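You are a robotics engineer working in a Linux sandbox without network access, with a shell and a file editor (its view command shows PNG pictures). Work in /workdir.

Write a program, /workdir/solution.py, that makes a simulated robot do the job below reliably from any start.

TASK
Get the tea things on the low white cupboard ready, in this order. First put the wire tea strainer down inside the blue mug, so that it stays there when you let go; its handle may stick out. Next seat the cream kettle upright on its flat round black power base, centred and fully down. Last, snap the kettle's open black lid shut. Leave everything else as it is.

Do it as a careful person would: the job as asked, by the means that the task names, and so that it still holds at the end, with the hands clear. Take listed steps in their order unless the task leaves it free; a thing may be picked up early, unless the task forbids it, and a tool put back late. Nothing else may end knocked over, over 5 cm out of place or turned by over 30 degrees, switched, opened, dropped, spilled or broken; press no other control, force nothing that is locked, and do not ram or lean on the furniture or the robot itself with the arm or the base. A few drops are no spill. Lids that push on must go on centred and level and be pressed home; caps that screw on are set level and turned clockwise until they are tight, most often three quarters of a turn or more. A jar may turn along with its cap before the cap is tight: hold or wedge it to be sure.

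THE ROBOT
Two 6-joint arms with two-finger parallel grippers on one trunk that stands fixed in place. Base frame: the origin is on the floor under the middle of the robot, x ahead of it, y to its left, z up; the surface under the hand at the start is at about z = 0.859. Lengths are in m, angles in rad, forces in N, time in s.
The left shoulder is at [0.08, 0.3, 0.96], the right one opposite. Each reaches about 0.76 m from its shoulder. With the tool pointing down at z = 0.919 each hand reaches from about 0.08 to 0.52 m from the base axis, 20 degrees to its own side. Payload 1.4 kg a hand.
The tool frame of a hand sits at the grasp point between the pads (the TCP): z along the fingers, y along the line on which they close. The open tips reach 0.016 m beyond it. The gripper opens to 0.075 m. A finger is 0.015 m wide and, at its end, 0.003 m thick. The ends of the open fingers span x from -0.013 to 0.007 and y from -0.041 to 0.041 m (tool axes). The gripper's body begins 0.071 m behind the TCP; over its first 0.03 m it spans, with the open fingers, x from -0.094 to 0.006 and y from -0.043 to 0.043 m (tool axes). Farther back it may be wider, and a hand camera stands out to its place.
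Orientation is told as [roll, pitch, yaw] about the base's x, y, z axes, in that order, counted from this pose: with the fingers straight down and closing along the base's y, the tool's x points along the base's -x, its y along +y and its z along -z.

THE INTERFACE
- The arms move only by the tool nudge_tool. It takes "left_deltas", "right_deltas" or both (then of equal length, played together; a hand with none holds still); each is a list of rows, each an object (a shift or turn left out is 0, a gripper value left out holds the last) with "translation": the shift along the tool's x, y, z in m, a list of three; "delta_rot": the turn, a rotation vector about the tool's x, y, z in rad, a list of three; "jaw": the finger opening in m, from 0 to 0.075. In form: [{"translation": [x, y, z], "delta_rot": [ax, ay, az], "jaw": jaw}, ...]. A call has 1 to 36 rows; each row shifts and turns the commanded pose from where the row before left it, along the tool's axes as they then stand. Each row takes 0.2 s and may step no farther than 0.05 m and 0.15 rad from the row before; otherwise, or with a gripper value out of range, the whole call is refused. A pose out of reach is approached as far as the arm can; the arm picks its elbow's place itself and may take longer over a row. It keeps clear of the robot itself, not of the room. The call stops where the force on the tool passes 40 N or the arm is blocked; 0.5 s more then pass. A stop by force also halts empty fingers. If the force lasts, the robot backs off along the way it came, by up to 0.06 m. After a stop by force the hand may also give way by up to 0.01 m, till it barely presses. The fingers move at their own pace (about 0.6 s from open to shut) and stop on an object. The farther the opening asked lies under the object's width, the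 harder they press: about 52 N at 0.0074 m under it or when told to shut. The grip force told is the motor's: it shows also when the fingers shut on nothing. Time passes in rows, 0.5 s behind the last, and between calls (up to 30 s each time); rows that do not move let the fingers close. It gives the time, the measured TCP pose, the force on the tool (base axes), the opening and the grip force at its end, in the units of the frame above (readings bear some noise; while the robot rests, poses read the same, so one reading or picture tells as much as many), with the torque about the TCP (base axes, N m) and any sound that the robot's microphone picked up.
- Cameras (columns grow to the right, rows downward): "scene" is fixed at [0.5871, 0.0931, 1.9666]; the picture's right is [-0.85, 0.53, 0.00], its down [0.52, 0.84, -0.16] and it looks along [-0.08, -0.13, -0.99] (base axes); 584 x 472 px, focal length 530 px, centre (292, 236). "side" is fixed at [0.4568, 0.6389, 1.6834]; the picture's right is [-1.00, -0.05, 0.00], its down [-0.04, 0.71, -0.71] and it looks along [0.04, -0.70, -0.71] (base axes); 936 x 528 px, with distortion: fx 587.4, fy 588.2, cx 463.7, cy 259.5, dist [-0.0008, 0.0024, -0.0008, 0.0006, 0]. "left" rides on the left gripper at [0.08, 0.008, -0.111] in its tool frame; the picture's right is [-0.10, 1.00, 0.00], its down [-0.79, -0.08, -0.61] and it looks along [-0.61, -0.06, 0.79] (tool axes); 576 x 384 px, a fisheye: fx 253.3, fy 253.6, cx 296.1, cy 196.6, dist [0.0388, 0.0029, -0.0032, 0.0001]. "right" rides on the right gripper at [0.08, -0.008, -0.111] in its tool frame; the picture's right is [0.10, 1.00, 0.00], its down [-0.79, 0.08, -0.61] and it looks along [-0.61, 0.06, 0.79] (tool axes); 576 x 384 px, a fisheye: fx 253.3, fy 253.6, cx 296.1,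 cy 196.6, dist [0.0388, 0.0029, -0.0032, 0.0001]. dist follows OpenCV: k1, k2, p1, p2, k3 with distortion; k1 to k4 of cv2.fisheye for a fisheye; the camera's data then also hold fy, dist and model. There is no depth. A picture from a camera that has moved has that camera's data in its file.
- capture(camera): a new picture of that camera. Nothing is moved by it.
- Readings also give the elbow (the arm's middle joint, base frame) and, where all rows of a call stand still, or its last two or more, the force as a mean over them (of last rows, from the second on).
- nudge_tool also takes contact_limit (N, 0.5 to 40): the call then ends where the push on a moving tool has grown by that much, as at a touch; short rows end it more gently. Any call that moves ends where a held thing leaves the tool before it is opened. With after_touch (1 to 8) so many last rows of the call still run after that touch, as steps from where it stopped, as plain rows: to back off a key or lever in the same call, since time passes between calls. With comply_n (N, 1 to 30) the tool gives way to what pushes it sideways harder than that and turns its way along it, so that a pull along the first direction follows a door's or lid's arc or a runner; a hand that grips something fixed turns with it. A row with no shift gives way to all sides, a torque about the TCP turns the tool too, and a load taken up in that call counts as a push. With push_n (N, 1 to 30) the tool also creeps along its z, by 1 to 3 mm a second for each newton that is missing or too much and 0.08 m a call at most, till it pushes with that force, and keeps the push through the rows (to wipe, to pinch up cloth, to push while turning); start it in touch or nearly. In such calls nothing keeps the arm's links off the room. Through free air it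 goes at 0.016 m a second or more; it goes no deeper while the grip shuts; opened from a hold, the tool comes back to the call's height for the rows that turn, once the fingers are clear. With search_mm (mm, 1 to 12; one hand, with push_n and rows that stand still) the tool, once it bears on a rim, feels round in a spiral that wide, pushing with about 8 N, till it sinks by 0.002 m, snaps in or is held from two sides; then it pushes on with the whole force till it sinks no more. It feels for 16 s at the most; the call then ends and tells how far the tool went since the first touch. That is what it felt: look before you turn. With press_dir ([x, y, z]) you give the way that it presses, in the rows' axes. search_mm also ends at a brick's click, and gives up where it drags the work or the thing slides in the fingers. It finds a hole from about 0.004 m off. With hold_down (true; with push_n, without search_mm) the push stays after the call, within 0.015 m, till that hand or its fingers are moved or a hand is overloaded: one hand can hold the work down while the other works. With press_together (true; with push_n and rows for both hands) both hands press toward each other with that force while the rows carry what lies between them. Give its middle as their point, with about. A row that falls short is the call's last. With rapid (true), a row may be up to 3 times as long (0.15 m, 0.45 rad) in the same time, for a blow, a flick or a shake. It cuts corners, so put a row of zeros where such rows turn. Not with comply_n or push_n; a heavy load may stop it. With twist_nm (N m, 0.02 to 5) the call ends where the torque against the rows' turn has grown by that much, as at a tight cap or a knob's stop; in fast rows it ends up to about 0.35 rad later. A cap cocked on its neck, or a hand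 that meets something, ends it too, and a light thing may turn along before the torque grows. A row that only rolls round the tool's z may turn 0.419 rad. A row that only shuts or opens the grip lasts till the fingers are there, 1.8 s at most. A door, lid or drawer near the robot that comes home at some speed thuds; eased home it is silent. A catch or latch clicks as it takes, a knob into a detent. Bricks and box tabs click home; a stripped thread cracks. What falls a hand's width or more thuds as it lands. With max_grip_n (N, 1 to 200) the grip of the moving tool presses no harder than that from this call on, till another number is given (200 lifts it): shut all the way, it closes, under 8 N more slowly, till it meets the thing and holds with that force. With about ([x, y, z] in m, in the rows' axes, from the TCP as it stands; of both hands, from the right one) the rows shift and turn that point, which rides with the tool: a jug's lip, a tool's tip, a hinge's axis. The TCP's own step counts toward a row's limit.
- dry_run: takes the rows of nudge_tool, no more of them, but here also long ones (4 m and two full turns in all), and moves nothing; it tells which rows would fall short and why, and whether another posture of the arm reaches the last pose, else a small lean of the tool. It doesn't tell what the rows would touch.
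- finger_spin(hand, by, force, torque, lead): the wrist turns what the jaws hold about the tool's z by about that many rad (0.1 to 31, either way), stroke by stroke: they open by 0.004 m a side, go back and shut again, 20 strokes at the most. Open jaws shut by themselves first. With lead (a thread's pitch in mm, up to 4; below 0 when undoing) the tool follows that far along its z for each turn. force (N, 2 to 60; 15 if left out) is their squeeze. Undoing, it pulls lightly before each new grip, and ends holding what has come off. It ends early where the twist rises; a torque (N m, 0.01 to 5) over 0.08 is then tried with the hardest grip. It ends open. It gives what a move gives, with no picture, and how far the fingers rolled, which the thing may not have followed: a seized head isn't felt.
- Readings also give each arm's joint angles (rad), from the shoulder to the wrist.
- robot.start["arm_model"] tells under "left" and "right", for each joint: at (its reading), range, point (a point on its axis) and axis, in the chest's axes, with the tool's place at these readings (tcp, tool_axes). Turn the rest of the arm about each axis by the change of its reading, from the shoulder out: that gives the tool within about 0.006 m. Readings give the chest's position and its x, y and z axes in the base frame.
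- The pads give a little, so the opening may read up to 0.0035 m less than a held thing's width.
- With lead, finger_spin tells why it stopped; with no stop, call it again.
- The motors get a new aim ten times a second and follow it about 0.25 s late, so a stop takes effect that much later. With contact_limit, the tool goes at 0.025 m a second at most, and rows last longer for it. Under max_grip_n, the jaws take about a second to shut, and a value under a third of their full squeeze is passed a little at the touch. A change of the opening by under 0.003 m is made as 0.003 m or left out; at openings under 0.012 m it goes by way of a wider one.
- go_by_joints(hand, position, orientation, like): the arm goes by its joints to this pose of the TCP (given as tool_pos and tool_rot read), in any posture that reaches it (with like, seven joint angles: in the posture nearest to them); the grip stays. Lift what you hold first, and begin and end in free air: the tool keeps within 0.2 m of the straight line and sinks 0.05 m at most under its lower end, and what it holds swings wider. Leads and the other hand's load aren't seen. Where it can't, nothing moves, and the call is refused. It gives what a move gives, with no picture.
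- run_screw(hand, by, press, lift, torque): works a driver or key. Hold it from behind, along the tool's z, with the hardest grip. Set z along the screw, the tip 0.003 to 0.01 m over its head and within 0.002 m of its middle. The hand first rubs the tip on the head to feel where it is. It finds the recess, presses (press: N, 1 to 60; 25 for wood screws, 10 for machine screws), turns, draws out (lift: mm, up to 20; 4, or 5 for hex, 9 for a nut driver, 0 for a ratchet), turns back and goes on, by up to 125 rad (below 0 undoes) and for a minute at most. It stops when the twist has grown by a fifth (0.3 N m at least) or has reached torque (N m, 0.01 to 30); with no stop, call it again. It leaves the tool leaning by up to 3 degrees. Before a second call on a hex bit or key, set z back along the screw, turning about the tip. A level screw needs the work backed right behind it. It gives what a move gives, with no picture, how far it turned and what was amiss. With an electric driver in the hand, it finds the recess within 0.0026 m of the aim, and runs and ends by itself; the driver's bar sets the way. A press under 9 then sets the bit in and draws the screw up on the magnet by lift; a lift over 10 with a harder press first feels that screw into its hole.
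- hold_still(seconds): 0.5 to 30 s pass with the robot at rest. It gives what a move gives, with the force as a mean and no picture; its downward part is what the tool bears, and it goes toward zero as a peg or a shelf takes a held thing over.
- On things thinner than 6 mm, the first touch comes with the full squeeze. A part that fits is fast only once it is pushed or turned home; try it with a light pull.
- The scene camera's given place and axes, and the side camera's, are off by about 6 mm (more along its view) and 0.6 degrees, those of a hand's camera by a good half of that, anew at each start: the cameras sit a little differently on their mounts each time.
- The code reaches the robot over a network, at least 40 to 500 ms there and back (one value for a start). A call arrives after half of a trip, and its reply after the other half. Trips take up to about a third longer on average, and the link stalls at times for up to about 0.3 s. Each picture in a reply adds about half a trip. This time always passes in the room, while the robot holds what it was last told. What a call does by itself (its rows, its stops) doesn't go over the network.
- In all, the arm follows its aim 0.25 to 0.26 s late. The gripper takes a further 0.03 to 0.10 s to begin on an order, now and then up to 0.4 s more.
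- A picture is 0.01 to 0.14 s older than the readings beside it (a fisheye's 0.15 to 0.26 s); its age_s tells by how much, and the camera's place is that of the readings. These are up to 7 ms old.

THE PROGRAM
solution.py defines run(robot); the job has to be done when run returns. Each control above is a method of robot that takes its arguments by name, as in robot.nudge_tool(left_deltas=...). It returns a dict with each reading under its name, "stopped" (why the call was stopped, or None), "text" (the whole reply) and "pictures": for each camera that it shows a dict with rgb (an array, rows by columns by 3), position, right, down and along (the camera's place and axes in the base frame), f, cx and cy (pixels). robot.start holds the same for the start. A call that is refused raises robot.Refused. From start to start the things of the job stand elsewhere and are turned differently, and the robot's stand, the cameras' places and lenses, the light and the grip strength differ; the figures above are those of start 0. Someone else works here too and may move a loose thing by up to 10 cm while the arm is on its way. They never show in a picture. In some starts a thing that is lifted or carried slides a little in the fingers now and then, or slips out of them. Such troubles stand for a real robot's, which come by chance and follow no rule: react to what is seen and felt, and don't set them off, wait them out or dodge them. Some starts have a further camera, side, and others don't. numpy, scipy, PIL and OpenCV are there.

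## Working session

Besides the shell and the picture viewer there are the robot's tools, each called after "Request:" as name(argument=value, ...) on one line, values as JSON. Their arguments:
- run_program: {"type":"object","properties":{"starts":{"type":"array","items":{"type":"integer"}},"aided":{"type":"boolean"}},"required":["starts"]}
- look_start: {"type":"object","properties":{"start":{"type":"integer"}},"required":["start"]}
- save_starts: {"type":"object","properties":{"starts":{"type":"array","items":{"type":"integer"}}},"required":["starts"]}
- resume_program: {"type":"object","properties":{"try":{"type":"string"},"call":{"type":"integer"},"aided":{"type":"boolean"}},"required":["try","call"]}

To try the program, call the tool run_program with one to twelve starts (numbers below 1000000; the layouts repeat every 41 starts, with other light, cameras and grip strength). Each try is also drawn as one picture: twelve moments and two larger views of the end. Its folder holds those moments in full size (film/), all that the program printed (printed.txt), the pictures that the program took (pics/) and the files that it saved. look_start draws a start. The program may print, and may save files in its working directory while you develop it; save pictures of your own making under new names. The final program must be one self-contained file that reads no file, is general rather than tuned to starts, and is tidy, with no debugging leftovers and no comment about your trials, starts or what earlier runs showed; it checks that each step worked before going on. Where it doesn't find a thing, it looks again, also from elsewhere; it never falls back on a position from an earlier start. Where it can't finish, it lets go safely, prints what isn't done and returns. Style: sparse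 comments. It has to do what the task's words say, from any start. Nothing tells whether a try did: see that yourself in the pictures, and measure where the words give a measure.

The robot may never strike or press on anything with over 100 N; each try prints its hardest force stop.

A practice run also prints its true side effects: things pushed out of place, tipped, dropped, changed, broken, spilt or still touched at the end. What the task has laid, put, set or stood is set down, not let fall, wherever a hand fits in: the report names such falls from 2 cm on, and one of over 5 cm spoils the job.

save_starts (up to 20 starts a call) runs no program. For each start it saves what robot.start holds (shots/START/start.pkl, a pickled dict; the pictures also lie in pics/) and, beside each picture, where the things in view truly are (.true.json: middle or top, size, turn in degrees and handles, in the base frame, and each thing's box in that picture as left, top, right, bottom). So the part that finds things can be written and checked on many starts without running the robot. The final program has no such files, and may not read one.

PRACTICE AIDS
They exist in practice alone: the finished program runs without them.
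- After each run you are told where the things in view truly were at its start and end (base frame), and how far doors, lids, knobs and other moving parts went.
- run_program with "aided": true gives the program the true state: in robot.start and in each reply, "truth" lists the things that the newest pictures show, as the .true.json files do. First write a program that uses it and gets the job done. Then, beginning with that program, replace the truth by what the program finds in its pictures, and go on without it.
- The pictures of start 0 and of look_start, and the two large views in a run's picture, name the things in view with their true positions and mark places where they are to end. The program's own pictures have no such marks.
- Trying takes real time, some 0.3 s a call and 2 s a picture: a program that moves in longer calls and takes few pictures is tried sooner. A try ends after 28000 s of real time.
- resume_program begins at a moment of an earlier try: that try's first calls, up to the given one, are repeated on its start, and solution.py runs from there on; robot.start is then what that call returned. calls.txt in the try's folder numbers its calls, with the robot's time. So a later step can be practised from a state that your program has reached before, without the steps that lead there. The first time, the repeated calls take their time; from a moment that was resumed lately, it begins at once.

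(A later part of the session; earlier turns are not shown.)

Request:
run_program(starts=[5,10,16], aided=true)

```text
start 5: the program ran to its end; ended at 114 s after 57 calls; force stops 0; side effects: none; picture: runs/019_start5/film.png
truly, at the start (base frame, m): tea strainer middle [0.506, -0.146, 0.884], turned 0.0 degrees; mug top [0.684, -0.056, 0.867], turned -83.0 degrees; kettle middle [0.519, 0.07, 0.958], turned -180.0 degrees; kettle base top [0.717, 0.209, 0.877], turned 82.0 degrees; kettle lid middle [0.497, 0.069, 1.116], turned to 81.9 degrees (shut 0.0, open 82.0); kettle switch middle [0.495, 0.167, 0.882], turned to -0.0 degrees (shut 0.0, open 14.0); blender speed dial middle [0.477, -0.29, 0.945], turned to 0.0 degrees (shut 0.0, open 120.0); right cupboard door middle [0.367, -0.244, 0.67], turned to 0.0 degrees (shut 0.0, open 108.0); left cupboard door middle [0.367, 0.204, 0.67], turned to 0.0 degrees (shut 0.0, open 108.0); blender middle [0.57, -0.29, 0.935], turned -90.0 degrees; blender drive middle [0.57, -0.29, 1.006], turned to 0.0 degrees (shut 0.0, open 180.0); kettle base middle [0.717, 0.209, 0.871], turned 82.0 degrees; blender jug middle [0.57, -0.315, 1.113], turned -90.0 degrees; kettle base cord middle [0.749, 0.198, 0.909]; blender lid middle [0.57, -0.29, 1.222], turned -90.0 degrees; mug middle [0.686, -0.074, 0.907], turned -83.0 degrees
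truly, at the end (base frame, m): tea strainer middle [0.7, -0.047, 0.951], turned -144.0 degrees; mug top [0.686, -0.056, 0.867], turned -84.0 degrees; kettle middle [0.519, 0.07, 0.958], turned -180.0 degrees; kettle base top [0.717, 0.209, 0.877], turned 82.0 degrees; kettle lid middle [0.497, 0.069, 1.116], turned to 81.9 degrees (shut 0.0, open 82.0); mug middle [0.688, -0.074, 0.907], turned -84.0 degrees; blender plug middle [0.828, -0.15, 1.02], turned -90.0 degrees; blender drive middle [0.57, -0.29, 1.006], turned to 0.0 degrees (shut 0.0, open 180.0); blender cord middle [0.762, -0.19, 0.889]; blender jug middle [0.57, -0.315, 1.113], turned -90.0 degrees; blender middle [0.57, -0.29, 0.935], turned -90.0 degrees; kettle base plug middle [0.828, 0.11, 1.02], turned -90.0 degrees; blender speed dial middle [0.477, -0.29, 0.945], turned to 0.0 degrees (shut 0.0, open 120.0); blender lid middle [0.57, -0.29, 1.222], turned -90.0 degrees; kettle switch middle [0.495, 0.167, 0.882], turned to -0.0 degrees (shut 0.0, open 14.0); kettle base cord middle [0.749, 0.198, 0.909]
truly, parts that move: kettle lid turns from 0 (shut) to 82 (open) degrees: 81.9 at the start, 81.9 to 81.9 on the way, 81.9 at the end; kettle switch turns from 0 (shut) to 14 (open) degrees: -0 at the start, -0 to -0 on the way, -0 at the end; blender speed dial turns from 0 (shut) to 120 (open) degrees: 0 at the start, 0 to 0 on the way, 0 at the end; right cupboard door turns from 0 (shut) to 108 (open) degrees: 0 at the start, 0 to 0 on the way, 0 at the end; left cupboard door turns from 0 (shut) to 108 (open) degrees: 0 at the start, 0 to 0 on the way, 0 at the end; blender drive turns from 0 (shut) to 180 (open) degrees: 0 at the start, 0 to 0 on the way, 0 at the end
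7
5 t22 r pick_strainer ke81/5 st82/8 bl48/7
6 t25 r pick_strainer ke87/4 st75/7 bl47/4
7 t32 r pick_strainer ke87/5 st95/3 bl46/5 st j17.1 at [ 0.541 -0.142  0.928] in [-0.081  0.    -0.002]
8 t46 s find ke72/8 mu54/10 ba95/10 bl69/5 DOUBT strainer
9 t46 s find ke72/8 mu51/10 ba95/10 bl70/5 DOUBT strainer
10 t58 s find ke75/8 mu51/10 ba98/10 bl73/6 DOUBT strainer
11 t58 s find ke75/8 mu51/10 ba98/10 st86/10 bl73/6
12 t70 r pick_strainer ke97/1 mu68/5 st86/9 bl100/2
13 t75 r pick_strainer mu93/3 st93/8
14 t82 r pick_strainer mu79/4 st88/6 bl100/2 st j16.8 at [ 0.432 -0.046  0.926] in [0.083 0.    0.014]
15 t92 r dip_strainer ke43/3 mu76/7 st81/6 st j16.8 at [ 0.489 -0.072  1.027] in [0.083 0.    0.013]
16 t96 r dip_strainer st85/6 st j16.8 at [ 0.68  -0.054  1.044] in [0.083 0.001 0.015]
17 t113 r dip_strainer ke71/1 mu73/5 ba61/5 st73/4
DONE
   TRUE tea strainer [0.7, -0.047, 0.951] yaw -144.0 tilt 76 [0.855, 1.048] 
   TRUE mug [0.688, -0.074, 0.907] yaw -84.0 tilt 0 [0.86, 0.955]

start 10: the program ran to its end; ended at 40 s after 19 calls; force stops 0; side effects: none; picture: runs/019_start10/film.png
truly, at the start (base frame, m): tea strainer middle [0.48, -0.277, 0.884], turned 95.0 degrees; mug top [0.602, -0.197, 0.867], turned -3.0 degrees; kettle middle [0.565, 0.018, 0.958], turned -179.0 degrees; kettle base top [0.745, 0.144, 0.877], turned 152.0 degrees; kettle lid middle [0.543, 0.017, 1.116], turned to 82.0 degrees (shut 0.0, open 82.0); kettle switch middle [0.54, 0.114, 0.882], turned to 0.0 degrees (shut 0.0, open 14.0); left cupboard door middle [0.417, 0.154, 0.67], turned to 0.0 degrees (shut 0.0, open 108.0); blender speed dial middle [0.527, -0.34, 0.945], turned to 0.0 degrees (shut 0.0, open 120.0); right cupboard door middle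 [0.417, -0.294, 0.67], turned to 0.0 degrees (shut 0.0, open 108.0); blender middle [0.62, -0.34, 0.935], turned -90.0 degrees; kettle base middle [0.745, 0.144, 0.872], turned 152.0 degrees; blender jug middle [0.62, -0.365, 1.113], turned -90.0 degrees; mug middle [0.62, -0.198, 0.907], turned -3.0 degrees
truly, at the end (base frame, m): tea strainer middle [0.457, -0.244, 0.884], turned 125.0 degrees; mug top [0.602, -0.197, 0.867], turned -3.0 degrees; kettle middle [0.565, 0.018, 0.958], turned -179.0 degrees; kettle base top [0.745, 0.144, 0.877], turned 152.0 degrees; kettle lid middle [0.543, 0.017, 1.116], turned to 82.0 degrees (shut 0.0, open 82.0); blender speed dial middle [0.527, -0.34, 0.945], turned to 0.0 degrees (shut 0.0, open 120.0); mug middle [0.62, -0.198, 0.907], turned -3.0 degrees; blender middle [0.62, -0.34, 0.935], turned -90.0 degrees; blender jug middle [0.62, -0.365, 1.113], turned -90.0 degrees; blender lid middle [0.62, -0.34, 1.222], turned -90.0 degrees; kettle switch middle [0.54, 0.114, 0.882], turned to 0.0 degrees (shut 0.0, open 14.0); right cupboard door middle [0.417, -0.294, 0.67], turned to 0.0 degrees (shut 0.0, open 108.0); blender cord middle [0.812, -0.24, 0.889]; blender plug middle [0.878, -0.2, 1.02], turned -90.0 degrees; kettle base cord middle [0.811, 0.04, 0.891]
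truly, parts that move: kettle lid turns from 0 (shut) to 82 (open) degrees: 82 at the start, 82 to 82 on the way, 82 at the end; kettle switch turns from 0 (shut) to 14 (open) degrees: 0 at the start, 0 to 0 on the way, 0 at the end; left cupboard door turns from 0 (shut) to 108 (open) degrees: 0 at the start, 0 to 0 on the way, 0 at the end; blender speed dial turns from 0 (shut) to 120 (open) degrees: 0 at the start, 0 to 0 on the way, 0 at the end; right cupboard door turns from 0 (shut) to 108 (open) degrees: 0 at the start, 0 to 0 on the way, 0 at the end
1 t0 s run  DOUBT mug strainer blender base kettle
2 t0 s run ke78/9 mu47/9 ba100/8 st98/10 bl89/10
3 t16 s run ke78/9 mu48/9 ba100/8 st99/10 bl89/10
4 t16 s run ke78/9 mu48/9 ba100/8 st99/10 bl89/10
5 t23 r pick_strainer mu99/5 st73/9 bl85/4
6 t27 r pick_strainer mu99/5 st89/9 bl92/4
7 t34 r pick_strainer mu100/5 st65/7 bl78/5 st j16.4 at [ 0.465 -0.227  0.914] in [ 0.064 -0.001 -0.015]
  !! stopped in row 10 (right hand): the held thing left the tool; the commanded pose is now the measured one stopped in row 10 (right hand): the held thing left the tool; the commanded pose is now the measured one
TROUBLE the right hand was stopped: stopped in row 10 (right hand): the held thing left the tool; the commanded pose is now the measured one

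start 16: the program ran to its end; ended at 63 s after 35 calls; force stops 0; side effects: none; picture: runs/019_start16/film.png
truly, at the start (base frame, m): tea strainer middle [0.36, -0.168, 0.884], turned 91.0 degrees; mug top [0.551, -0.093, 0.867], turned 150.0 degrees; kettle middle [0.467, 0.069, 0.958], turned 180.0 degrees; kettle base top [0.628, 0.184, 0.877], turned 22.0 degrees; kettle lid middle [0.445, 0.069, 1.116], turned to 82.0 degrees (shut 0.0, open 82.0); blender speed dial middle [0.427, -0.29, 0.945], turned to 0.0 degrees (shut 0.0, open 120.0); kettle switch middle [0.444, 0.166, 0.882], turned to 0.0 degrees (shut 0.0, open 14.0); blender middle [0.52, -0.29, 0.935], turned -90.0 degrees; right cupboard door middle [0.317, -0.244, 0.67], turned to 0.0 degrees (shut 0.0, open 108.0); left cupboard door middle [0.317, 0.204, 0.67], turned to 0.0 degrees (shut 0.0, open 108.0); kettle base middle [0.628, 0.184, 0.871], turned 22.0 degrees; blender jug middle [0.52, -0.315, 1.113], turned -90.0 degrees; mug middle [0.535, -0.084, 0.907], turned 150.0 degrees; kettle base cord middle [0.704, 0.205, 0.902]; blender lid middle [0.52, -0.29, 1.222], turned -90.0 degrees; blender cord middle [0.712, -0.19, 0.889]
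truly, at the end (base frame, m): tea strainer middle [0.576, -0.079, 0.952], turned -162.0 degrees; mug top [0.56, -0.084, 0.867], turned 159.0 degrees; kettle middle [0.467, 0.069, 0.958], turned 180.0 degrees; kettle base top [0.628, 0.184, 0.877], turned 22.0 degrees; kettle lid middle [0.445, 0.069, 1.116], turned to 82.0 degrees (shut 0.0, open 82.0); mug middle [0.544, -0.078, 0.907], turned 159.0 degrees; blender jug middle [0.52, -0.315, 1.113], turned -90.0 degrees; blender middle [0.52, -0.29, 0.935], turned -90.0 degrees; blender plug middle [0.778, -0.15, 1.02], turned -90.0 degrees; blender cord middle [0.712, -0.19, 0.889]; blender lid middle [0.52, -0.29, 1.222], turned -90.0 degrees; kettle switch middle [0.444, 0.166, 0.882], turned to 0.0 degrees (shut 0.0, open 14.0); kettle base plug middle [0.778, 0.11, 1.02], turned -90.0 degrees; kettle base middle [0.628, 0.184, 0.871], turned 22.0 degrees; kettle base cord middle [0.704, 0.205, 0.902]; right cupboard door middle [0.317, -0.244, 0.67], turned to 0.0 degrees (shut 0.0, open 108.0)
truly, parts that move: kettle lid turns from 0 (shut) to 82 (open) degrees: 82 at the start, 82 to 82 on the way, 82 at the end; blender speed dial turns from 0 (shut) to 120 (open) degrees: 0 at the start, 0 to 0 on the way, 0 at the end; kettle switch turns from 0 (shut) to 14 (open) degrees: 0 at the start, 0 to 0 on the way, 0 at the end; right cupboard door turns from 0 (shut) to 108 (open) degrees: 0 at the start, 0 to 0 on the way, 0 at the end; left cupboard door turns from 0 (shut) to 108 (open) degrees: 0 at the start, 0 to 0 on the way, 0 at the end
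1 t0 s run  DOUBT blender base strainer kettle mug
2 t0 s run ke78/9 mu56/10 ba79/10 st91/10 bl85/8
3 t15 s run ke80/9 mu57/10 ba82/10 st76/10 bl85/9
4 t15 s run ke79/9 mu57/10 ba85/10 st77/10 bl86/9
5 t22 r pick_strainer st82/7 bl100/2
6 t26 r pick_strainer st90/8
7 t32 r pick_strainer st75/6 bl86/2 st j17.0 at [ 0.366 -0.13   0.93 ] in [ 0.074  0.002 -0.027]
8 t42 r dip_strainer ke61/2 mu49/4 ba100/4 st99/6 st j17.0 at [ 0.494 -0.165  1.002] in [ 0.086 -0.    -0.017]
9 t47 r dip_strainer st100/5 st j17.0 at [ 0.551 -0.1    1.038] in [ 0.085 -0.001 -0.016]
10 t62 r dip_strainer ke61/2 mu72/4 ba100/2 st100/4
DONE
   TRUE tea strainer [0.576, -0.079, 0.952] yaw -162.0 tilt 77 [0.857, 1.047] 
   TRUE mug [0.544, -0.078, 0.907] yaw 159.0 tilt 0 [0.86, 0.955]
```

```bash
cd /workdir; ls; ls src dev runs; wc -l src/*.py; cat dev/build.sh; cat src/a_kin.py src/b_world.py
```

```text
__pycache__
dev
pics
runs
shots
solution.py
src
start0
dev:
__pycache__
armprobe.py
build.sh
common.py
crop.py
devlib.py
errmodel.py
exp1.py
exp2.py
exp3.py
exp4.py
exp5.py
exp6.py
exp7.py
fingerfit.py
handview.py
kin0.py
load.py
mont.py
pr.sh
rect.py
shape.pkl
shapefit.py
shapefit_lib.py
t_detect.py
t_hand.py
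t_plan.py
table.py
vs.py

runs:
003_start0
004_start2
004_start3
005_start2
006_start2
007_start2
008_start2
009_start2
010_start2
011_start2
012_start7
013_start7
014_start7
015_start2
016_start7
017_start7
018_start16
018_start3
019_start10
019_start16
019_start5

src:
a_kin.py
b_world.py
c_shapes.py
d_picture.py
e_sight.py
f_body.py
g_look.py
h_strainer.py
  146 src/a_kin.py
  130 src/b_world.py
  155 src/c_shapes.py
  132 src/d_picture.py
  273 src/e_sight.py
  139 src/f_body.py
  107 src/g_look.py
  192 src/h_strainer.py
 1274 total
#!/bin/bash
# usage: build.sh [experiment file]
cd /workdir
if [ -n "$1" ]; then cat src/[a-y]_*.py dev/devlib.py "$1" > solution.py; else python - <<'P'
import glob
open('/workdir/solution.py','w').write('\n\n'.join(open(f).read().strip('\n')+'\n' for f in sorted(glob.glob('/workdir/src/[a-z]_*.py'))))
P
fi
python -m py_compile solution.py
import cv2
import numpy as np
from scipy.spatial.transform import Rotation

TABLE = 0.86
UP = np.array([0.0, 0.0, 1.0])
SIDE = {"left": 1, "right": -1}

# ---------------------------------------------------------------- geometry


def unit(v):
    v = np.asarray(v, float)
    return v / np.maximum(np.linalg.norm(v, axis=-1, keepdims=True), 1e-9)


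def turn(vector):
    return Rotation.from_rotvec(vector).as_matrix()


def turn_of(matrix):
    return Rotation.from_matrix(matrix).as_rotvec()


def heading(angle):
    angle = np.asarray(angle, float)
    return np.stack([np.cos(angle), np.sin(angle), 0 * angle], -1)


def wrap(angle):
    return (angle + np.pi) % (2 * np.pi) - np.pi


def pose(position, axes):
    position, axes = np.asarray(position, float), np.asarray(axes, float)
    T = np.zeros(np.broadcast_shapes(position.shape[:-1], axes.shape[:-2]) + (4, 4))
    T[..., :3, :3], T[..., :3, 3], T[..., 3, 3] = axes, position, 1
    return T


def place(T, points):
    return np.asarray(points, float) @ np.swapaxes(T[..., :3, :3], -1, -2) + T[..., None, :3, 3]


def spot(T, point):
    return T[..., :3, :3] @ np.asarray(point, float) + T[..., :3, 3]


def shifted(T, vector):
    return pose(T[..., :3, 3] + vector, T[..., :3, :3])


def backed(T, distance):
    return shifted(T, -distance * T[..., :3, 2])


def standing(x, y, yaw=0.0):
    return pose([x, y, TABLE], turn(UP * yaw))


def combinations(*choices):
    return [grid.ravel() for grid in np.meshgrid(*choices, indexing="ij")]


def tool_axes(yaw, dip, roll=0.0):
    """Fingers point along the heading yaw, dip below level; with no roll the camera hangs below."""
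    yaw, dip, roll = np.broadcast_arrays(yaw, dip, roll)
    c, s = np.cos(dip)[..., None], np.sin(dip)[..., None]
    z = heading(yaw) * c - UP * s
    x = -heading(yaw) * s - UP * c
    x = x * np.cos(roll)[..., None] + np.cross(z, x) * np.sin(roll)[..., None]
    return np.stack([x, np.cross(z, x), z], -1)


def between(A, B, step=0.03, angle=0.1):
    """Poses on the straight way from A (left out) to B."""
    w, d = turn_of(A[:3, :3].T @ B[:3, :3]), B[:3, 3] - A[:3, 3]
    n = max(1, int(np.ceil(max(np.linalg.norm(d) / step, np.linalg.norm(w) / angle))))
    k = np.arange(1, n + 1)[:, None] / n
    return pose(A[:3, 3] + k * d, A[:3, :3] @ turn(k * w))


# ---------------------------------------------------------------- arm kinematics

UPPER, FORE, WRIST, ELBOW_KINK = 0.264, 0.2523, 0.074, 0.24
WRIST_IN_TOOL = np.array([-0.044, 0.0, -0.1663])
FINGERS_DOWN = np.diag([-1.0, 1.0, -1.0])
Q_LOW = np.array([-2.0, -1.53, 0.40, -1.535, -1.535, -2.059])
Q_HIGH = np.array([2.0, 2.05, 3.05, 1.535, 1.535, 2.059])


def arm_root(hand):
    return np.array([0.06, 0.3 * SIDE[hand], 0.96])


def forward(hand, q):
    """Tool pose, and shoulder, elbow, wrist pitch joint, wrist centre and wrist motor direction."""
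    q = np.moveaxis(np.asarray(q, float), -1, 0)
    out, across = heading(q[0]), heading(q[0] + np.pi / 2)

    def ray(a):
        return out * np.sin(a)[..., None] + UP * np.cos(a)[..., None]

    pitch = q[1] + q[2] + q[3]
    shoulder = arm_root(hand) + 0.02 * out
    elbow = shoulder + UPPER * ray(q[1])
    knuckle = elbow + FORE * ray(q[1] + q[2] - ELBOW_KINK)
    wrist = knuckle + WRIST * ray(pitch)
    z = ray(pitch) * np.cos(q[4])[..., None] + across * np.sin(q[4])[..., None]
    x0 = ray(pitch + np.pi / 2)
    x = x0 * np.cos(q[5])[..., None] + np.cross(z, x0) * np.sin(q[5])[..., None]
    axes = np.stack([x, np.cross(z, x), z], -1)
    return pose(wrist - axes @ WRIST_IN_TOOL, axes), (shoulder, elbow, knuckle, wrist, -x0)


def inverse(hand, T):
    """Joint angles and their least distance from a limit (below 0: out of reach)."""
    x, z = T[..., :3, 0], T[..., :3, 2]
    w = spot(T, WRIST_IN_TOOL) - arm_root(hand)
    yaw = np.arctan2(w[..., 1], w[..., 0])
    out = heading(yaw)
    pitch = np.arctan2((z * out).sum(-1), z[..., 2]) % (2 * np.pi)
    swing = np.arcsin(np.clip((z * heading(yaw + np.pi / 2)).sum(-1), -1, 1))
    x0 = out * np.cos(pitch)[..., None] - UP * np.sin(pitch)[..., None]
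    roll = np.arctan2((np.cross(x0, x) * z).sum(-1), (x0 * x).sum(-1))
    r = np.hypot(w[..., 0], w[..., 1]) - 0.02 - WRIST * np.sin(pitch)
    h = w[..., 2] - WRIST * np.cos(pitch)
    bend = np.arccos(np.clip((r * r + h * h - UPPER**2 - FORE**2) / (2 * UPPER * FORE), -1, 1))
    lift = np.arctan2(r, h) - np.arctan2(FORE * np.sin(bend), UPPER + FORE * np.cos(bend))
    q = np.stack([yaw, lift, bend + ELBOW_KINK, pitch - lift - bend - ELBOW_KINK, swing, roll], -1)
    return q, np.minimum(q - Q_LOW, Q_HIGH - q).min(-1)


def read_pose(reply, hand):
    axes = Rotation.from_euler("xyz", reply[hand + "_tool_rot"]).as_matrix() @ FINGERS_DOWN
    return pose(reply[hand + "_tool_pos"], axes)


def rows_along(start, path):
    rows = []
    for A, B in zip([start, *path[:-1]], path):
        step = np.linalg.inv(A) @ B
        rows.append({"translation": step[:3, 3].tolist(), "delta_rot": turn_of(step[:3, :3]).tolist()})
    return rows


# ---------------------------------------------------------------- keeping clear


def _hand_balls():
    balls = [(0.0, 0.0, -0.12, 0.010), (0.03, 0.0, -0.12, 0.010), (0.055, 0.0, -0.12, 0.010), (0.087, 0.0, -0.12, 0.022)]
    balls += [(x, y, -0.086, 0.019) for x in (-0.078, -0.044, -0.01) for y in (-0.028, 0.0, 0.028)]
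    balls += [(-0.044, 0.0, z, 0.033) for z in (-0.115, -0.14, -0.166)]
    return np.array(balls)


HAND_BALLS = _hand_balls()
FINGER_BALLS = np.array([(-0.002, 0.002, 0.011, 0.005), (-0.004, 0.003, -0.002, 0.008), (-0.008, 0.006, -0.018, 0.011),
                         (-0.005, 0.009, -0.036, 0.012), (-0.022, 0.006, -0.036, 0.011), (-0.008, 0.012, -0.056, 0.015),
                         (-0.036, 0.01, -0.056, 0.013), (-0.06, 0.006, -0.061, 0.010), (-0.083, 0.006, -0.064, 0.010)])


def robot_balls(hand, q, jaw, load=None):
    """Centres and radii of balls round the arm, then the fingers, then what is carried."""
    T, (shoulder, elbow, knuckle, wrist, motor) = forward(hand, q)
    arm = [(shoulder + (elbow - shoulder) * k, 0.04) for k in (0.5, 0.75, 1)]
    arm += [(elbow + (knuckle - elbow) * k, 0.045) for k in (0.17, 0.34, 0.5, 0.67, 0.84, 1)]
    arm += [((knuckle + wrist) / 2, 0.038), (wrist + 0.04 * motor, 0.037), (wrist + 0.07 * motor, 0.038)]
    finger = FINGER_BALLS + [0, jaw / 2, 0, 0]
    tool = np.vstack([HAND_BALLS, finger, finger * [1, -1, 1, 1]] + ([] if load is None else [load]))
    centres = np.concatenate([np.stack([c for c, _ in arm], -2), place(T, tool[:, :3])], -2)
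    return centres, np.r_[[r for _, r in arm], tool[:, 3]]


FIRST_FINGER_BALL = 12 + len(HAND_BALLS)


def from_can(p, radius, low, high, at=(0.0, 0.0)):
    side = np.hypot(p[..., 0] - at[0], p[..., 1] - at[1]) - radius
    over = np.maximum(p[..., 2] - high, low - p[..., 2])
    return np.hypot(np.maximum(side, 0), np.maximum(over, 0)) + np.minimum(np.maximum(side, over), 0)


def from_bar(p, a, b, radius):
    a, d = np.asarray(a, float), np.subtract(b, a)
    k = np.clip((p - a) @ d / (d @ d), 0, 1)
    return np.linalg.norm(p - a - k[..., None] * d, axis=-1) - radius


def from_part(name, p):
    """Distance of points, given in a thing's own frame, from one of its parts."""
    if name == "kettle":
        body = from_can(p, np.interp(p[..., 2], [0.05, 0.2], [0.079, 0.064]), 0, 0.2)
        spout = from_bar(p, (-0.05, 0, 0.17), (-0.07, 0, 0.19), 0.012)
        return np.minimum(np.minimum(body, spout), from_bar(p, (0.035, -0.06, 0.024), (0.058, -0.1, 0.024), 0.016))
    if name == "kettle handle":
        corners = [(0.06, 0, 0.176), (0.122, 0, 0.172), (0.126, 0, 0.05), (0.07, 0, 0.04)]
        return np.min([from_bar(p, a, b, 0.013) for a, b in zip(corners, corners[1:])], 0)
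    if name == "kettle lid":
        disc = from_can(p[..., [1, 2, 0]], 0.064, 0.043, 0.07, (0.0, 0.26))
        return np.minimum(disc, from_bar(p, (0.06, 0, 0.263), (0.08, 0, 0.265), 0.013))
    if name == "mug":
        return np.minimum(from_can(p, 0.04, 0, 0.095), from_bar(p, (0.062, 0, 0.035), (0.062, 0, 0.065), 0.016))
    if name == "base":
        return from_can(p, 0.09, 0, 0.026)
    if name == "strainer":
        return np.minimum(from_can(p, 0.038, -0.033, 0.002), from_bar(p, (0.04, 0, 0), (-0.134, 0, 0), 0.008))
    if name == "blender":
        body = np.minimum(from_can(p, 0.086, 0, 0.14), from_can(p, 0.075, 0, 0.385))
        dial = from_bar(p, (-0.07, 0, 0.085), (-0.082, 0, 0.085), 0.026)
        return np.minimum(np.minimum(body, dial), from_bar(p, (0, -0.105, 0.23), (0, -0.105, 0.33), 0.02))
    raise KeyError(name)


class Room:
    """What the arms have to keep clear of; the poses of things are in the base frame."""

    def __init__(self):
        self.things = {}
        self.wall = 0.9
        self.lid_open = True
        self.extra = []

    def distance(self, p, skip=()):
        gaps = [self.wall - p[..., 0], from_can(p, 0.04, 0, 2.0),
                np.hypot(np.maximum(p[..., 0] - 0.17, 0), np.maximum(p[..., 2] - 0.9, 0))]
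        if "table" not in skip:
            gaps.append(p[..., 2] - TABLE)
        for name in ("kettle", "kettle handle", "kettle lid", "mug", "base", "strainer", "blender"):
            T = self.things.get(name.split()[0])
            if T is not None and name not in skip and (self.lid_open or name != "kettle lid"):
                gaps.append(from_part(name, (p - T[:3, 3]) @ T[:3, :3]))
        gaps += [from_bar(p, *bar) for bar in self.extra]
        return np.min(gaps, 0)

    def clearance(self, hand, q, jaw, load=None, touch=(), skip=()):
        """Least gap round the arm; fingers and load may meet the parts in touch, everything those in skip."""
        centres, radii = robot_balls(hand, q, jaw, load)
        n = FIRST_FINGER_BALL
        arm = self.distance(centres[..., :n, :], skip) - radii[:n]
        tips = self.distance(centres[..., n:, :], (*skip, *touch)) - radii[n:]
        return np.minimum(arm.min(-1), tips.min(-1))


def joint_line(a, b, step=0.04):
    n = max(1, int(np.ceil(np.abs(b - a).max() / step)))
    return a + (b - a) * np.arange(1, n + 1)[:, None] / n


def find_way(gap, start, goal, rng, want=0.03):
    """Joint path with the best blend of shortness and room; gap(q) tells the room at each posture."""
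    ends = gap(np.stack([start, goal]))

    def rate(stops):
        path = np.vstack([joint_line(a, b) for a, b in zip([start, *stops], [*stops, goal])])
        away = np.stack([np.abs(path - start).max(1), np.abs(path - goal).max(1)], 1)
        need = np.minimum(want, (np.minimum(ends, want) - 0.003 + 0.05 * away).min(1))
        short = np.maximum(need - gap(path), 0).max()
        return 0.04 * len(path) + 400 * short, short, path

    best, stops = rate([]), []
    for attempt in range(700):
        if best[1] == 0 and (not stops or attempt > 120):
            break
        if stops and attempt % 3:
            trial = [s + rng.normal(0, rng.choice([0.05, 0.2]), 6) for s in stops]
        else:
            shares = np.sort(rng.uniform(0.1, 0.9, rng.integers(1, 3)))
            trial = [start + k * (goal - start) + rng.normal(0, 0.4, 6) for k in shares]
        trial = [np.clip(s, Q_LOW + 0.08, Q_HIGH - 0.08) for s in trial]
        rated = rate(trial)
        if rated[0] < best[0]:
            best, stops = rated, trial
    return best[2] if best[1] < 0.4 * want else None
```

```bash
cd /workdir; cat src/c_shapes.py src/d_picture.py
```

```text
# ---------------------------------------------------------------- outlines
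# An outline is a table of edge points: place, tangent, outward direction and kind.
# A thing's frame stands on the surface with x toward its handle; the strainer's lies in its ring, x away from the handle.

DARK, BLUE, CREAM, WIRE, STEP = range(5)
X_AXIS, Y_AXIS = np.eye(3)[:2]
HINGE = np.array([0.062, 0.0, 0.199])
LID_OPEN = 1.43
BASE_FLOOR, MUG_FLOOR, MUG_HEIGHT = 0.018, 0.007, 0.095
CUPBOARD_FRONT, CUPBOARD_BACK = -0.1936, 0.27


def edges(points, along, outward, kind, keep=True):
    n = len(points)
    table = np.hstack([points, np.broadcast_to(along, (n, 3)), np.broadcast_to(outward, (n, 3)), np.full((n, 1), kind)])
    return table[np.broadcast_to(keep, n)]


def moved_edges(T, table):
    axes = T[:3, :3].T
    return np.hstack([place(T, table[:, :3]), table[:, 3:6] @ axes, table[:, 6:9] @ axes, table[:, 9:]])


def circle(radius, z, n=40):
    a = (np.arange(n) + 0.5) * 2 * np.pi / n
    return heading(a) * radius + UP * z, heading(a + np.pi / 2), heading(a)


def line(a, b, outward, kind, n):
    a, d = np.asarray(a, float), np.subtract(b, a)
    return edges(a + d * ((np.arange(n) + 0.5) / n)[:, None], unit(d), outward, kind)


def facing(eye, points, normals):
    return (unit(eye - points) * normals).sum(1)


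def flanks(eye, heights, radii, kind, n):
    z = np.linspace(heights[0] + 0.01, heights[-1] - 0.012, n)
    r = np.interp(z, heights, radii)
    slope = (np.interp(z + 1e-3, heights, radii) - r)[:, None] / 1e-3
    c = (r + slope[:, 0] * (eye[2] - z)) / max(np.hypot(eye[0], eye[1]), 1e-6)
    outs = [heading(np.arctan2(eye[1], eye[0]) + s * np.arccos(np.clip(c, -1, 1))) for s in (1, -1)]
    return [edges(o * r[:, None] + UP * z[:, None], o * slope + UP, o - UP * slope, kind, np.abs(c) < 0.9) for o in outs]


def tube(eye, path, radius, kind):
    middle = np.insert(np.array(path, float), 1, 0, axis=1)
    along = unit(np.gradient(middle, axis=0))
    across = np.cross(along, unit(eye - middle))
    keep = np.linalg.norm(across, axis=1) > 0.4
    return [edges(middle + s * radius * unit(across), along, s * unit(across), kind, keep) for s in (1, -1)]


def lid_pose(angle):
    return pose(HINGE, turn(Y_AXIS * angle)) @ pose([-0.06, 0, 0], np.eye(3))


def lid_outline(eye, angle):
    """The lid as a lens, without its tip and hinge."""
    T, half = lid_pose(angle), np.array([0.0592, 0.0592, 0.0085])
    view = unit(spot(np.linalg.inv(T), eye) / half)
    u = unit(np.cross(view, [0.3, 0.2, 1]))
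    _, along, out = circle(1, 0, 36)
    basis = np.stack([u, np.cross(view, u), view])
    along, out = along @ basis, out @ basis
    keep = (np.abs(out[:, 1]) > 0.4) | (np.abs(out[:, 2]) > 0.5)
    return moved_edges(T, edges(out * half + [0, 0, 0.001], unit(along * half), unit(out / half), DARK, keep))


def kettle_outline(eye, lid):
    p, t, o = circle(0.078, 0.0, 56)
    front = facing(eye, p, o) > 0.15
    parts = [edges(p, t, -UP, DARK, front), edges(circle(0.0787, 0.0137, 56)[0], t, UP, DARK, front)]
    parts += flanks(eye, [0.015, 0.04, 0.08, 0.19], [0.0787, 0.077, 0.0726, 0.0594], CREAM, 12)
    if lid > 0.5 and eye[2] > 0.3:
        p, t, o = circle(0.0556, 0.19)
        parts.append(edges(p, t, o, DARK, (o[:, 0] > -0.72) & (o[:, 0] < 0.75)))
    path = [(0.078, 0.177), (0.088, 0.178), (0.098, 0.178), (0.107, 0.174), (0.115, 0.167), (0.12, 0.157)]
    path += [(0.1216 + 0.0051 * k, 0.146 - 0.076 * k) for k in np.linspace(0, 1, 9)]
    path += [(0.1255, 0.061), (0.1205, 0.052), (0.112, 0.0445), (0.102, 0.041), (0.092, 0.039)]
    parts += tube(eye, path, 0.0106, DARK)
    parts.append(lid_outline(eye, lid))
    if eye[2] > 0.3:
        near, far, half, z = 0.099, 0.123, 0.0125, 0.026
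        paddle = [line((near, s * half, z), (far, s * half, z), s * Y_AXIS, DARK, 3) for s in (1, -1)]
        paddle.append(line((far, -half, z), (far, half, z), X_AXIS, DARK, 3))
        parts.append(moved_edges(pose([0, 0, 0], turn(-1.047 * UP)), np.vstack(paddle)))
    return parts


def mug_handle_outline(eye):
    table = np.vstack(tube(eye, [(0.047, 0.078), (0.055, 0.078), (0.063, 0.073), (0.069, 0.064), (0.071, 0.054),
                                 (0.069, 0.044), (0.062, 0.035), (0.052, 0.029)], 0.0065, BLUE))
    sight = table[:, None, :3] + unit(eye - table[:, None, :3]) * np.linspace(-0.12, 0.12, 41)[:, None]
    return table[from_can(sight, 0.039, 0, MUG_HEIGHT).min(1) > 0.001]


def mug_outline(eye):
    p, t, o = circle(0.036, 0.0, 28)
    front = facing(eye, p, o) > 0.15
    parts = [edges(p, t, -UP, BLUE, front), edges(circle(0.0382, 0.0922, 28)[0], t, UP, BLUE, front)]
    parts += flanks(eye, [0, 0.095], [0.0362, 0.0384], BLUE, 7)
    parts.append(mug_handle_outline(eye))
    if unit(eye)[2] > 0.8:
        parts.append(edges(circle(0.0372, 0.094, 28)[0], t, -o, DARK))
        p = circle(0.031, 0.009, 28)[0]
        at_rim = p + (eye - p) * (MUG_HEIGHT - 0.009) / (eye[2] - 0.009)
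        parts.append(edges(p, t, o, DARK, np.hypot(at_rim[:, 0], at_rim[:, 1]) < 0.032))
    return parts


def base_outline(eye):
    p, t, o = circle(0.0892, 0.0, 64)
    front = facing(eye, p, o)
    return [edges(p, t, o, DARK, front > 0), edges(circle(0.0897, 0.0186, 64)[0], t, o, DARK, front <= 0)]


def strainer_outline(eye):
    near = np.linalg.norm(eye) < 0.28
    parts = [edges(*circle(0.0366, 0, 44), STEP) if near else edges(*circle(0.0338, 0, 44), WIRE)]
    for s in (1, -1):
        parts.append(line((-0.038, s * 0.0095, -0.001), (-0.055, s * 0.006, -0.001), Y_AXIS, WIRE, 6 if near else 3))
        parts.append(line((-0.055, s * 0.006, -0.001), (-0.133, s * 0.0078, -0.0015), Y_AXIS, WIRE, 13))
    p, t, o = circle(0.0075, -0.0015, 12)
    parts.append(edges(p - 0.1325 * X_AXIS, t, o, WIRE, o[:, 0] < 0))
    return parts


def blender_outline(eye):
    p, t, o = circle(0.0515, 0.148, 28)
    parts = [edges(p, t, -UP, DARK, facing(eye, p, o) > 0.15)]
    p, t, o = circle(0.0362, 0, 20)
    dial = moved_edges(pose([-0.08, 0, 0.0806], turn(-1.51 * Y_AXIS)), edges(p, t, o, DARK))
    parts.append(dial[unit(eye - dial[:, :3])[:, 0] < -0.4])
    parts.append(edges(*circle(0.0735, 0.356), DARK, eye[2] > 0.8))
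    if eye[2] > 0.8:
        parts += [line((-0.085, -0.034, 0.081), (-0.085, 0.034, 0.081), -X_AXIS, DARK, 8)]
    parts.append(line((CUPBOARD_FRONT, -0.1, -0.003), (CUPBOARD_FRONT, 0.68, -0.003), X_AXIS, WIRE, 36))
    return parts


def gripper_hulls(jaw):
    hulls = [[(x, y, z) for x in (-0.095, 0.003) for y in (-0.047, 0.047) for z in (-0.068, -0.1)]]
    finger = [(0.005, 0, 0.016), (0.005, 0.003, 0.016), (-0.008, 0, 0.016), (0.005, 0.008, -0.011),
              (0.005, 0.024, -0.05), (0.005, 0.024, -0.068), (0.005, 0, -0.068), (-0.05, 0, -0.046), (-0.05, 0.02, -0.068)]
    hulls += [[(x, s * (jaw / 2 + y), z) for x, y, z in finger] for s in (1, -1)]
    return [np.array(h) for h in hulls]


def outline(name, eye, lid):
    """The edges of a thing as seen from eye, a point in the thing's own frame."""
    if name == "kettle":
        return np.vstack(kettle_outline(eye, lid))
    return np.vstack({"mug": mug_outline, "base": base_outline, "blender": blender_outline, "strainer": strainer_outline}[name](eye))
# ---------------------------------------------------------------- pictures


class Picture:
    TURNS = 16

    def __init__(self, data):
        self.data = data
        self.fisheye = data.get("model") == "fisheye"
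        axes = np.stack([data["right"], data["down"], data["along"]], 1)
        self.pose = pose(data["position"], Rotation.from_matrix(axes).as_matrix())
        rgb = data["rgb"].astype(np.float32)
        self.height, self.width = rgb.shape[:2]
        grey, soft = cv2.GaussianBlur(rgb.mean(2), (0, 0), 0.7), cv2.GaussianBlur(rgb, (0, 0), 0.9)
        self.light = np.log(grey + 12)
        self.blue = (soft[..., 2] - soft[..., 0]) / (soft.mean(2) + 12)
        self.free = np.zeros(grey.shape, np.uint8)
        self.free[4:-4, 4:-4] = 1
        if self.fisheye:
            rows, columns = np.indices(grey.shape)
            self.free[np.hypot(columns - data["cx"], rows - data["cy"]) > 1.1 * data["f"]] = 0
        lit = (grey > np.percentile(grey, 45)) & (self.free > 0)
        grain = [1.48 * np.median(np.abs(a[:, 2:] - a[:, :-2])[lit[:, 1:-1]]) for a in (self.light, self.blue)]
        self.scales = (max(0.2, 8 * grain[0]), max(0.12, 8 * grain[1]), max(0.035, 4 * grain[1]), max(0.05, 5 * grain[0]),
                       max(0.07, 5 * grain[0]))
        self.bright = np.percentile(self.light[self.free > 0], 85)
        self.maps = {}

    def pixels(self, points):
        d = self.data
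        x, y, z = np.moveaxis(points, -1, 0)
        if self.fisheye:
            r = np.hypot(x, y) + 1e-9
            a = np.minimum(np.arctan2(r, z), 1.6)
            k = d["dist"]
            m = a * (1 + a**2 * (k[0] + a**2 * (k[1] + a**2 * (k[2] + a**2 * k[3])))) / r
        else:
            m = 1 / np.maximum(z, 1e-3)
        return np.stack([d["cx"] - 0.5 + d["f"] * x * m, d["cy"] - 0.5 + d.get("fy", d["f"]) * y * m], -1)

    def cell(self, uv):
        return (np.clip(np.rint(uv[..., 1]), 0, self.height - 1).astype(int),
                np.clip(np.rint(uv[..., 0]), 0, self.width - 1).astype(int))

    def cover(self, points, margin):
        """Leave out of account what lies behind the hull of these points."""
        mask = np.zeros_like(self.free)
        points = np.vstack([(points + p) / 2 for p in points])
        cv2.fillConvexPoly(mask, cv2.convexHull(self.pixels(points).astype(np.int32)), 1)
        self.free &= 1 - cv2.dilate(mask, np.ones((2 * margin + 1,) * 2, np.uint8))

    def cover_balls(self, centres, radii):
        for centre, radius in zip(centres, radii):
            if centre[2] > 2 * radius:
                size = self.data["f"] * radius / (np.linalg.norm(centre) if self.fisheye else centre[2])
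                cv2.circle(self.free, tuple(int(v) for v in self.pixels(centre)), int(size + 2), 0, -1)

    def dark_share(self, points):
        cells = self.cell(self.pixels(points))
        return np.mean(self.light[cells] < self.bright - 0.55)

    def project(self, T, table):
        """Pixels of an outline and its outward normals there."""
        points, axes = place(T, table[:, :3]), np.swapaxes(T[..., :3, :3], -1, -2)
        uv = self.pixels(points)
        normal = unit(self.pixels(points + 1e-3 * table[:, 3:6] @ axes) - uv)[..., ::-1] * [-1, 1]
        out = self.pixels(points + 1e-3 * table[:, 6:9] @ axes) - uv
        return uv, normal * np.where((normal * out).sum(-1) < 0, -1, 1)[..., None]

    def strength(self, kind, sample):
        """Edge strength, 1 for a clear edge; sample(layer, k) reads a layer k pixels outward."""
        if kind == WIRE:
            a, b = sample(self.light, 1.8), sample(self.light, -1.8)
            value = np.abs(a + b - 2 * sample(self.light, 0)) - np.abs(a - b)
        elif kind == STEP:
            value = np.abs(sample(self.light, 1) - sample(self.light, -1))
        else:
            layer = self.light if kind == DARK else self.blue
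            value = (sample(layer, 1) - sample(layer, -1)) * (-1 if kind == BLUE else 1)
        return value / self.scales[kind]

    def edge_map(self, kind, spread):
        """For each direction, the strongest edge within about spread pixels."""
        if (kind, spread) not in self.maps:
            if spread:
                disc = cv2.getStructuringElement(cv2.MORPH_ELLIPSE, (2 * spread + 1,) * 2)
                stack = [cv2.GaussianBlur(cv2.dilate(m, disc), (0, 0), 0.6 * spread) for m in self.edge_map(kind, 0)]
            else:
                stack = []
                for dx, dy, _ in heading(np.arange(self.TURNS) * 2 * np.pi / self.TURNS):
                    def sample(layer, k, along=0.0):
                        M = np.float32([[1, 0, along * dy - k * dx], [0, 1, -along * dx - k * dy]])
                        return cv2.warpAffine(layer, M, (self.width, self.height), borderMode=cv2.BORDER_REPLICATE)
                    value = self.strength(kind, sample)
                    value = np.minimum(sample(value, 0, 1.5), sample(value, 0, -1.5))
                    stack.append((np.clip(1.25 * value - 0.25, 0, 1) * 255 * self.free).astype(np.uint8))
            self.maps[kind, spread] = np.array(stack)
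        return self.maps[kind, spread]

    def support(self, T, table, spread, unseen=0.25):
        """Mean edge strength along the outline for each of many poses in the camera's frame."""
        totals = []
        for batch in np.array_split(T, max(1, len(T) * len(table) // 200000)):
            uv, normal = self.project(batch, table)
            way = np.rint(np.arctan2(normal[..., 1], normal[..., 0]) * self.TURNS / (2 * np.pi)).astype(int) % self.TURNS
            rows, columns = self.cell(uv)
            value = np.zeros(way.shape)
            for kind in np.unique(table[:, 9]).astype(int):
                m = table[:, 9] == kind
                value[:, m] = self.edge_map(kind, spread)[way[:, m], rows[:, m], columns[:, m]] / 255
            totals.append(np.where(self.free[rows, columns], value, unseen).mean(1))
        return np.concatenate(totals)

    def nearest_edges(self, uv, normal, kinds, reach):
        """Offset along each normal to the best edge within about reach pixels, and its clearness."""
        steps = np.arange(-reach - 1, reach + 1.01, 0.5)
        value = np.zeros((len(uv), len(steps)))
        for kind in np.unique(kinds).astype(int):
            m = kinds == kind

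            def sample(layer, k):
                at = uv[m, None] + normal[m, None] * (steps + k)[:, None]
                return cv2.remap(layer, at.astype(np.float32), None, cv2.INTER_LINEAR, borderMode=cv2.BORDER_REPLICATE)
            value[m] = self.strength(kind, sample)
        peak = (value[:, 1:-1] >= value[:, 2:]) & (value[:, 1:-1] > value[:, :-2])
        merit = peak * np.sqrt(np.maximum(value[:, 1:-1], 0)) * np.exp(-0.5 * (steps[1:-1] / reach) ** 2)
        i, n = merit.argmax(1) + 1, np.arange(len(uv))
        left, top, right = value[n, i - 1], value[n, i], value[n, i + 1]
        offset = steps[i] + 0.25 * np.clip((right - left) / np.maximum(2 * top - left - right, 1e-6), -1, 1)
        return offset, np.clip(1.5 * top - 0.45, 0, 1) * (merit.max(1) > 0)
```

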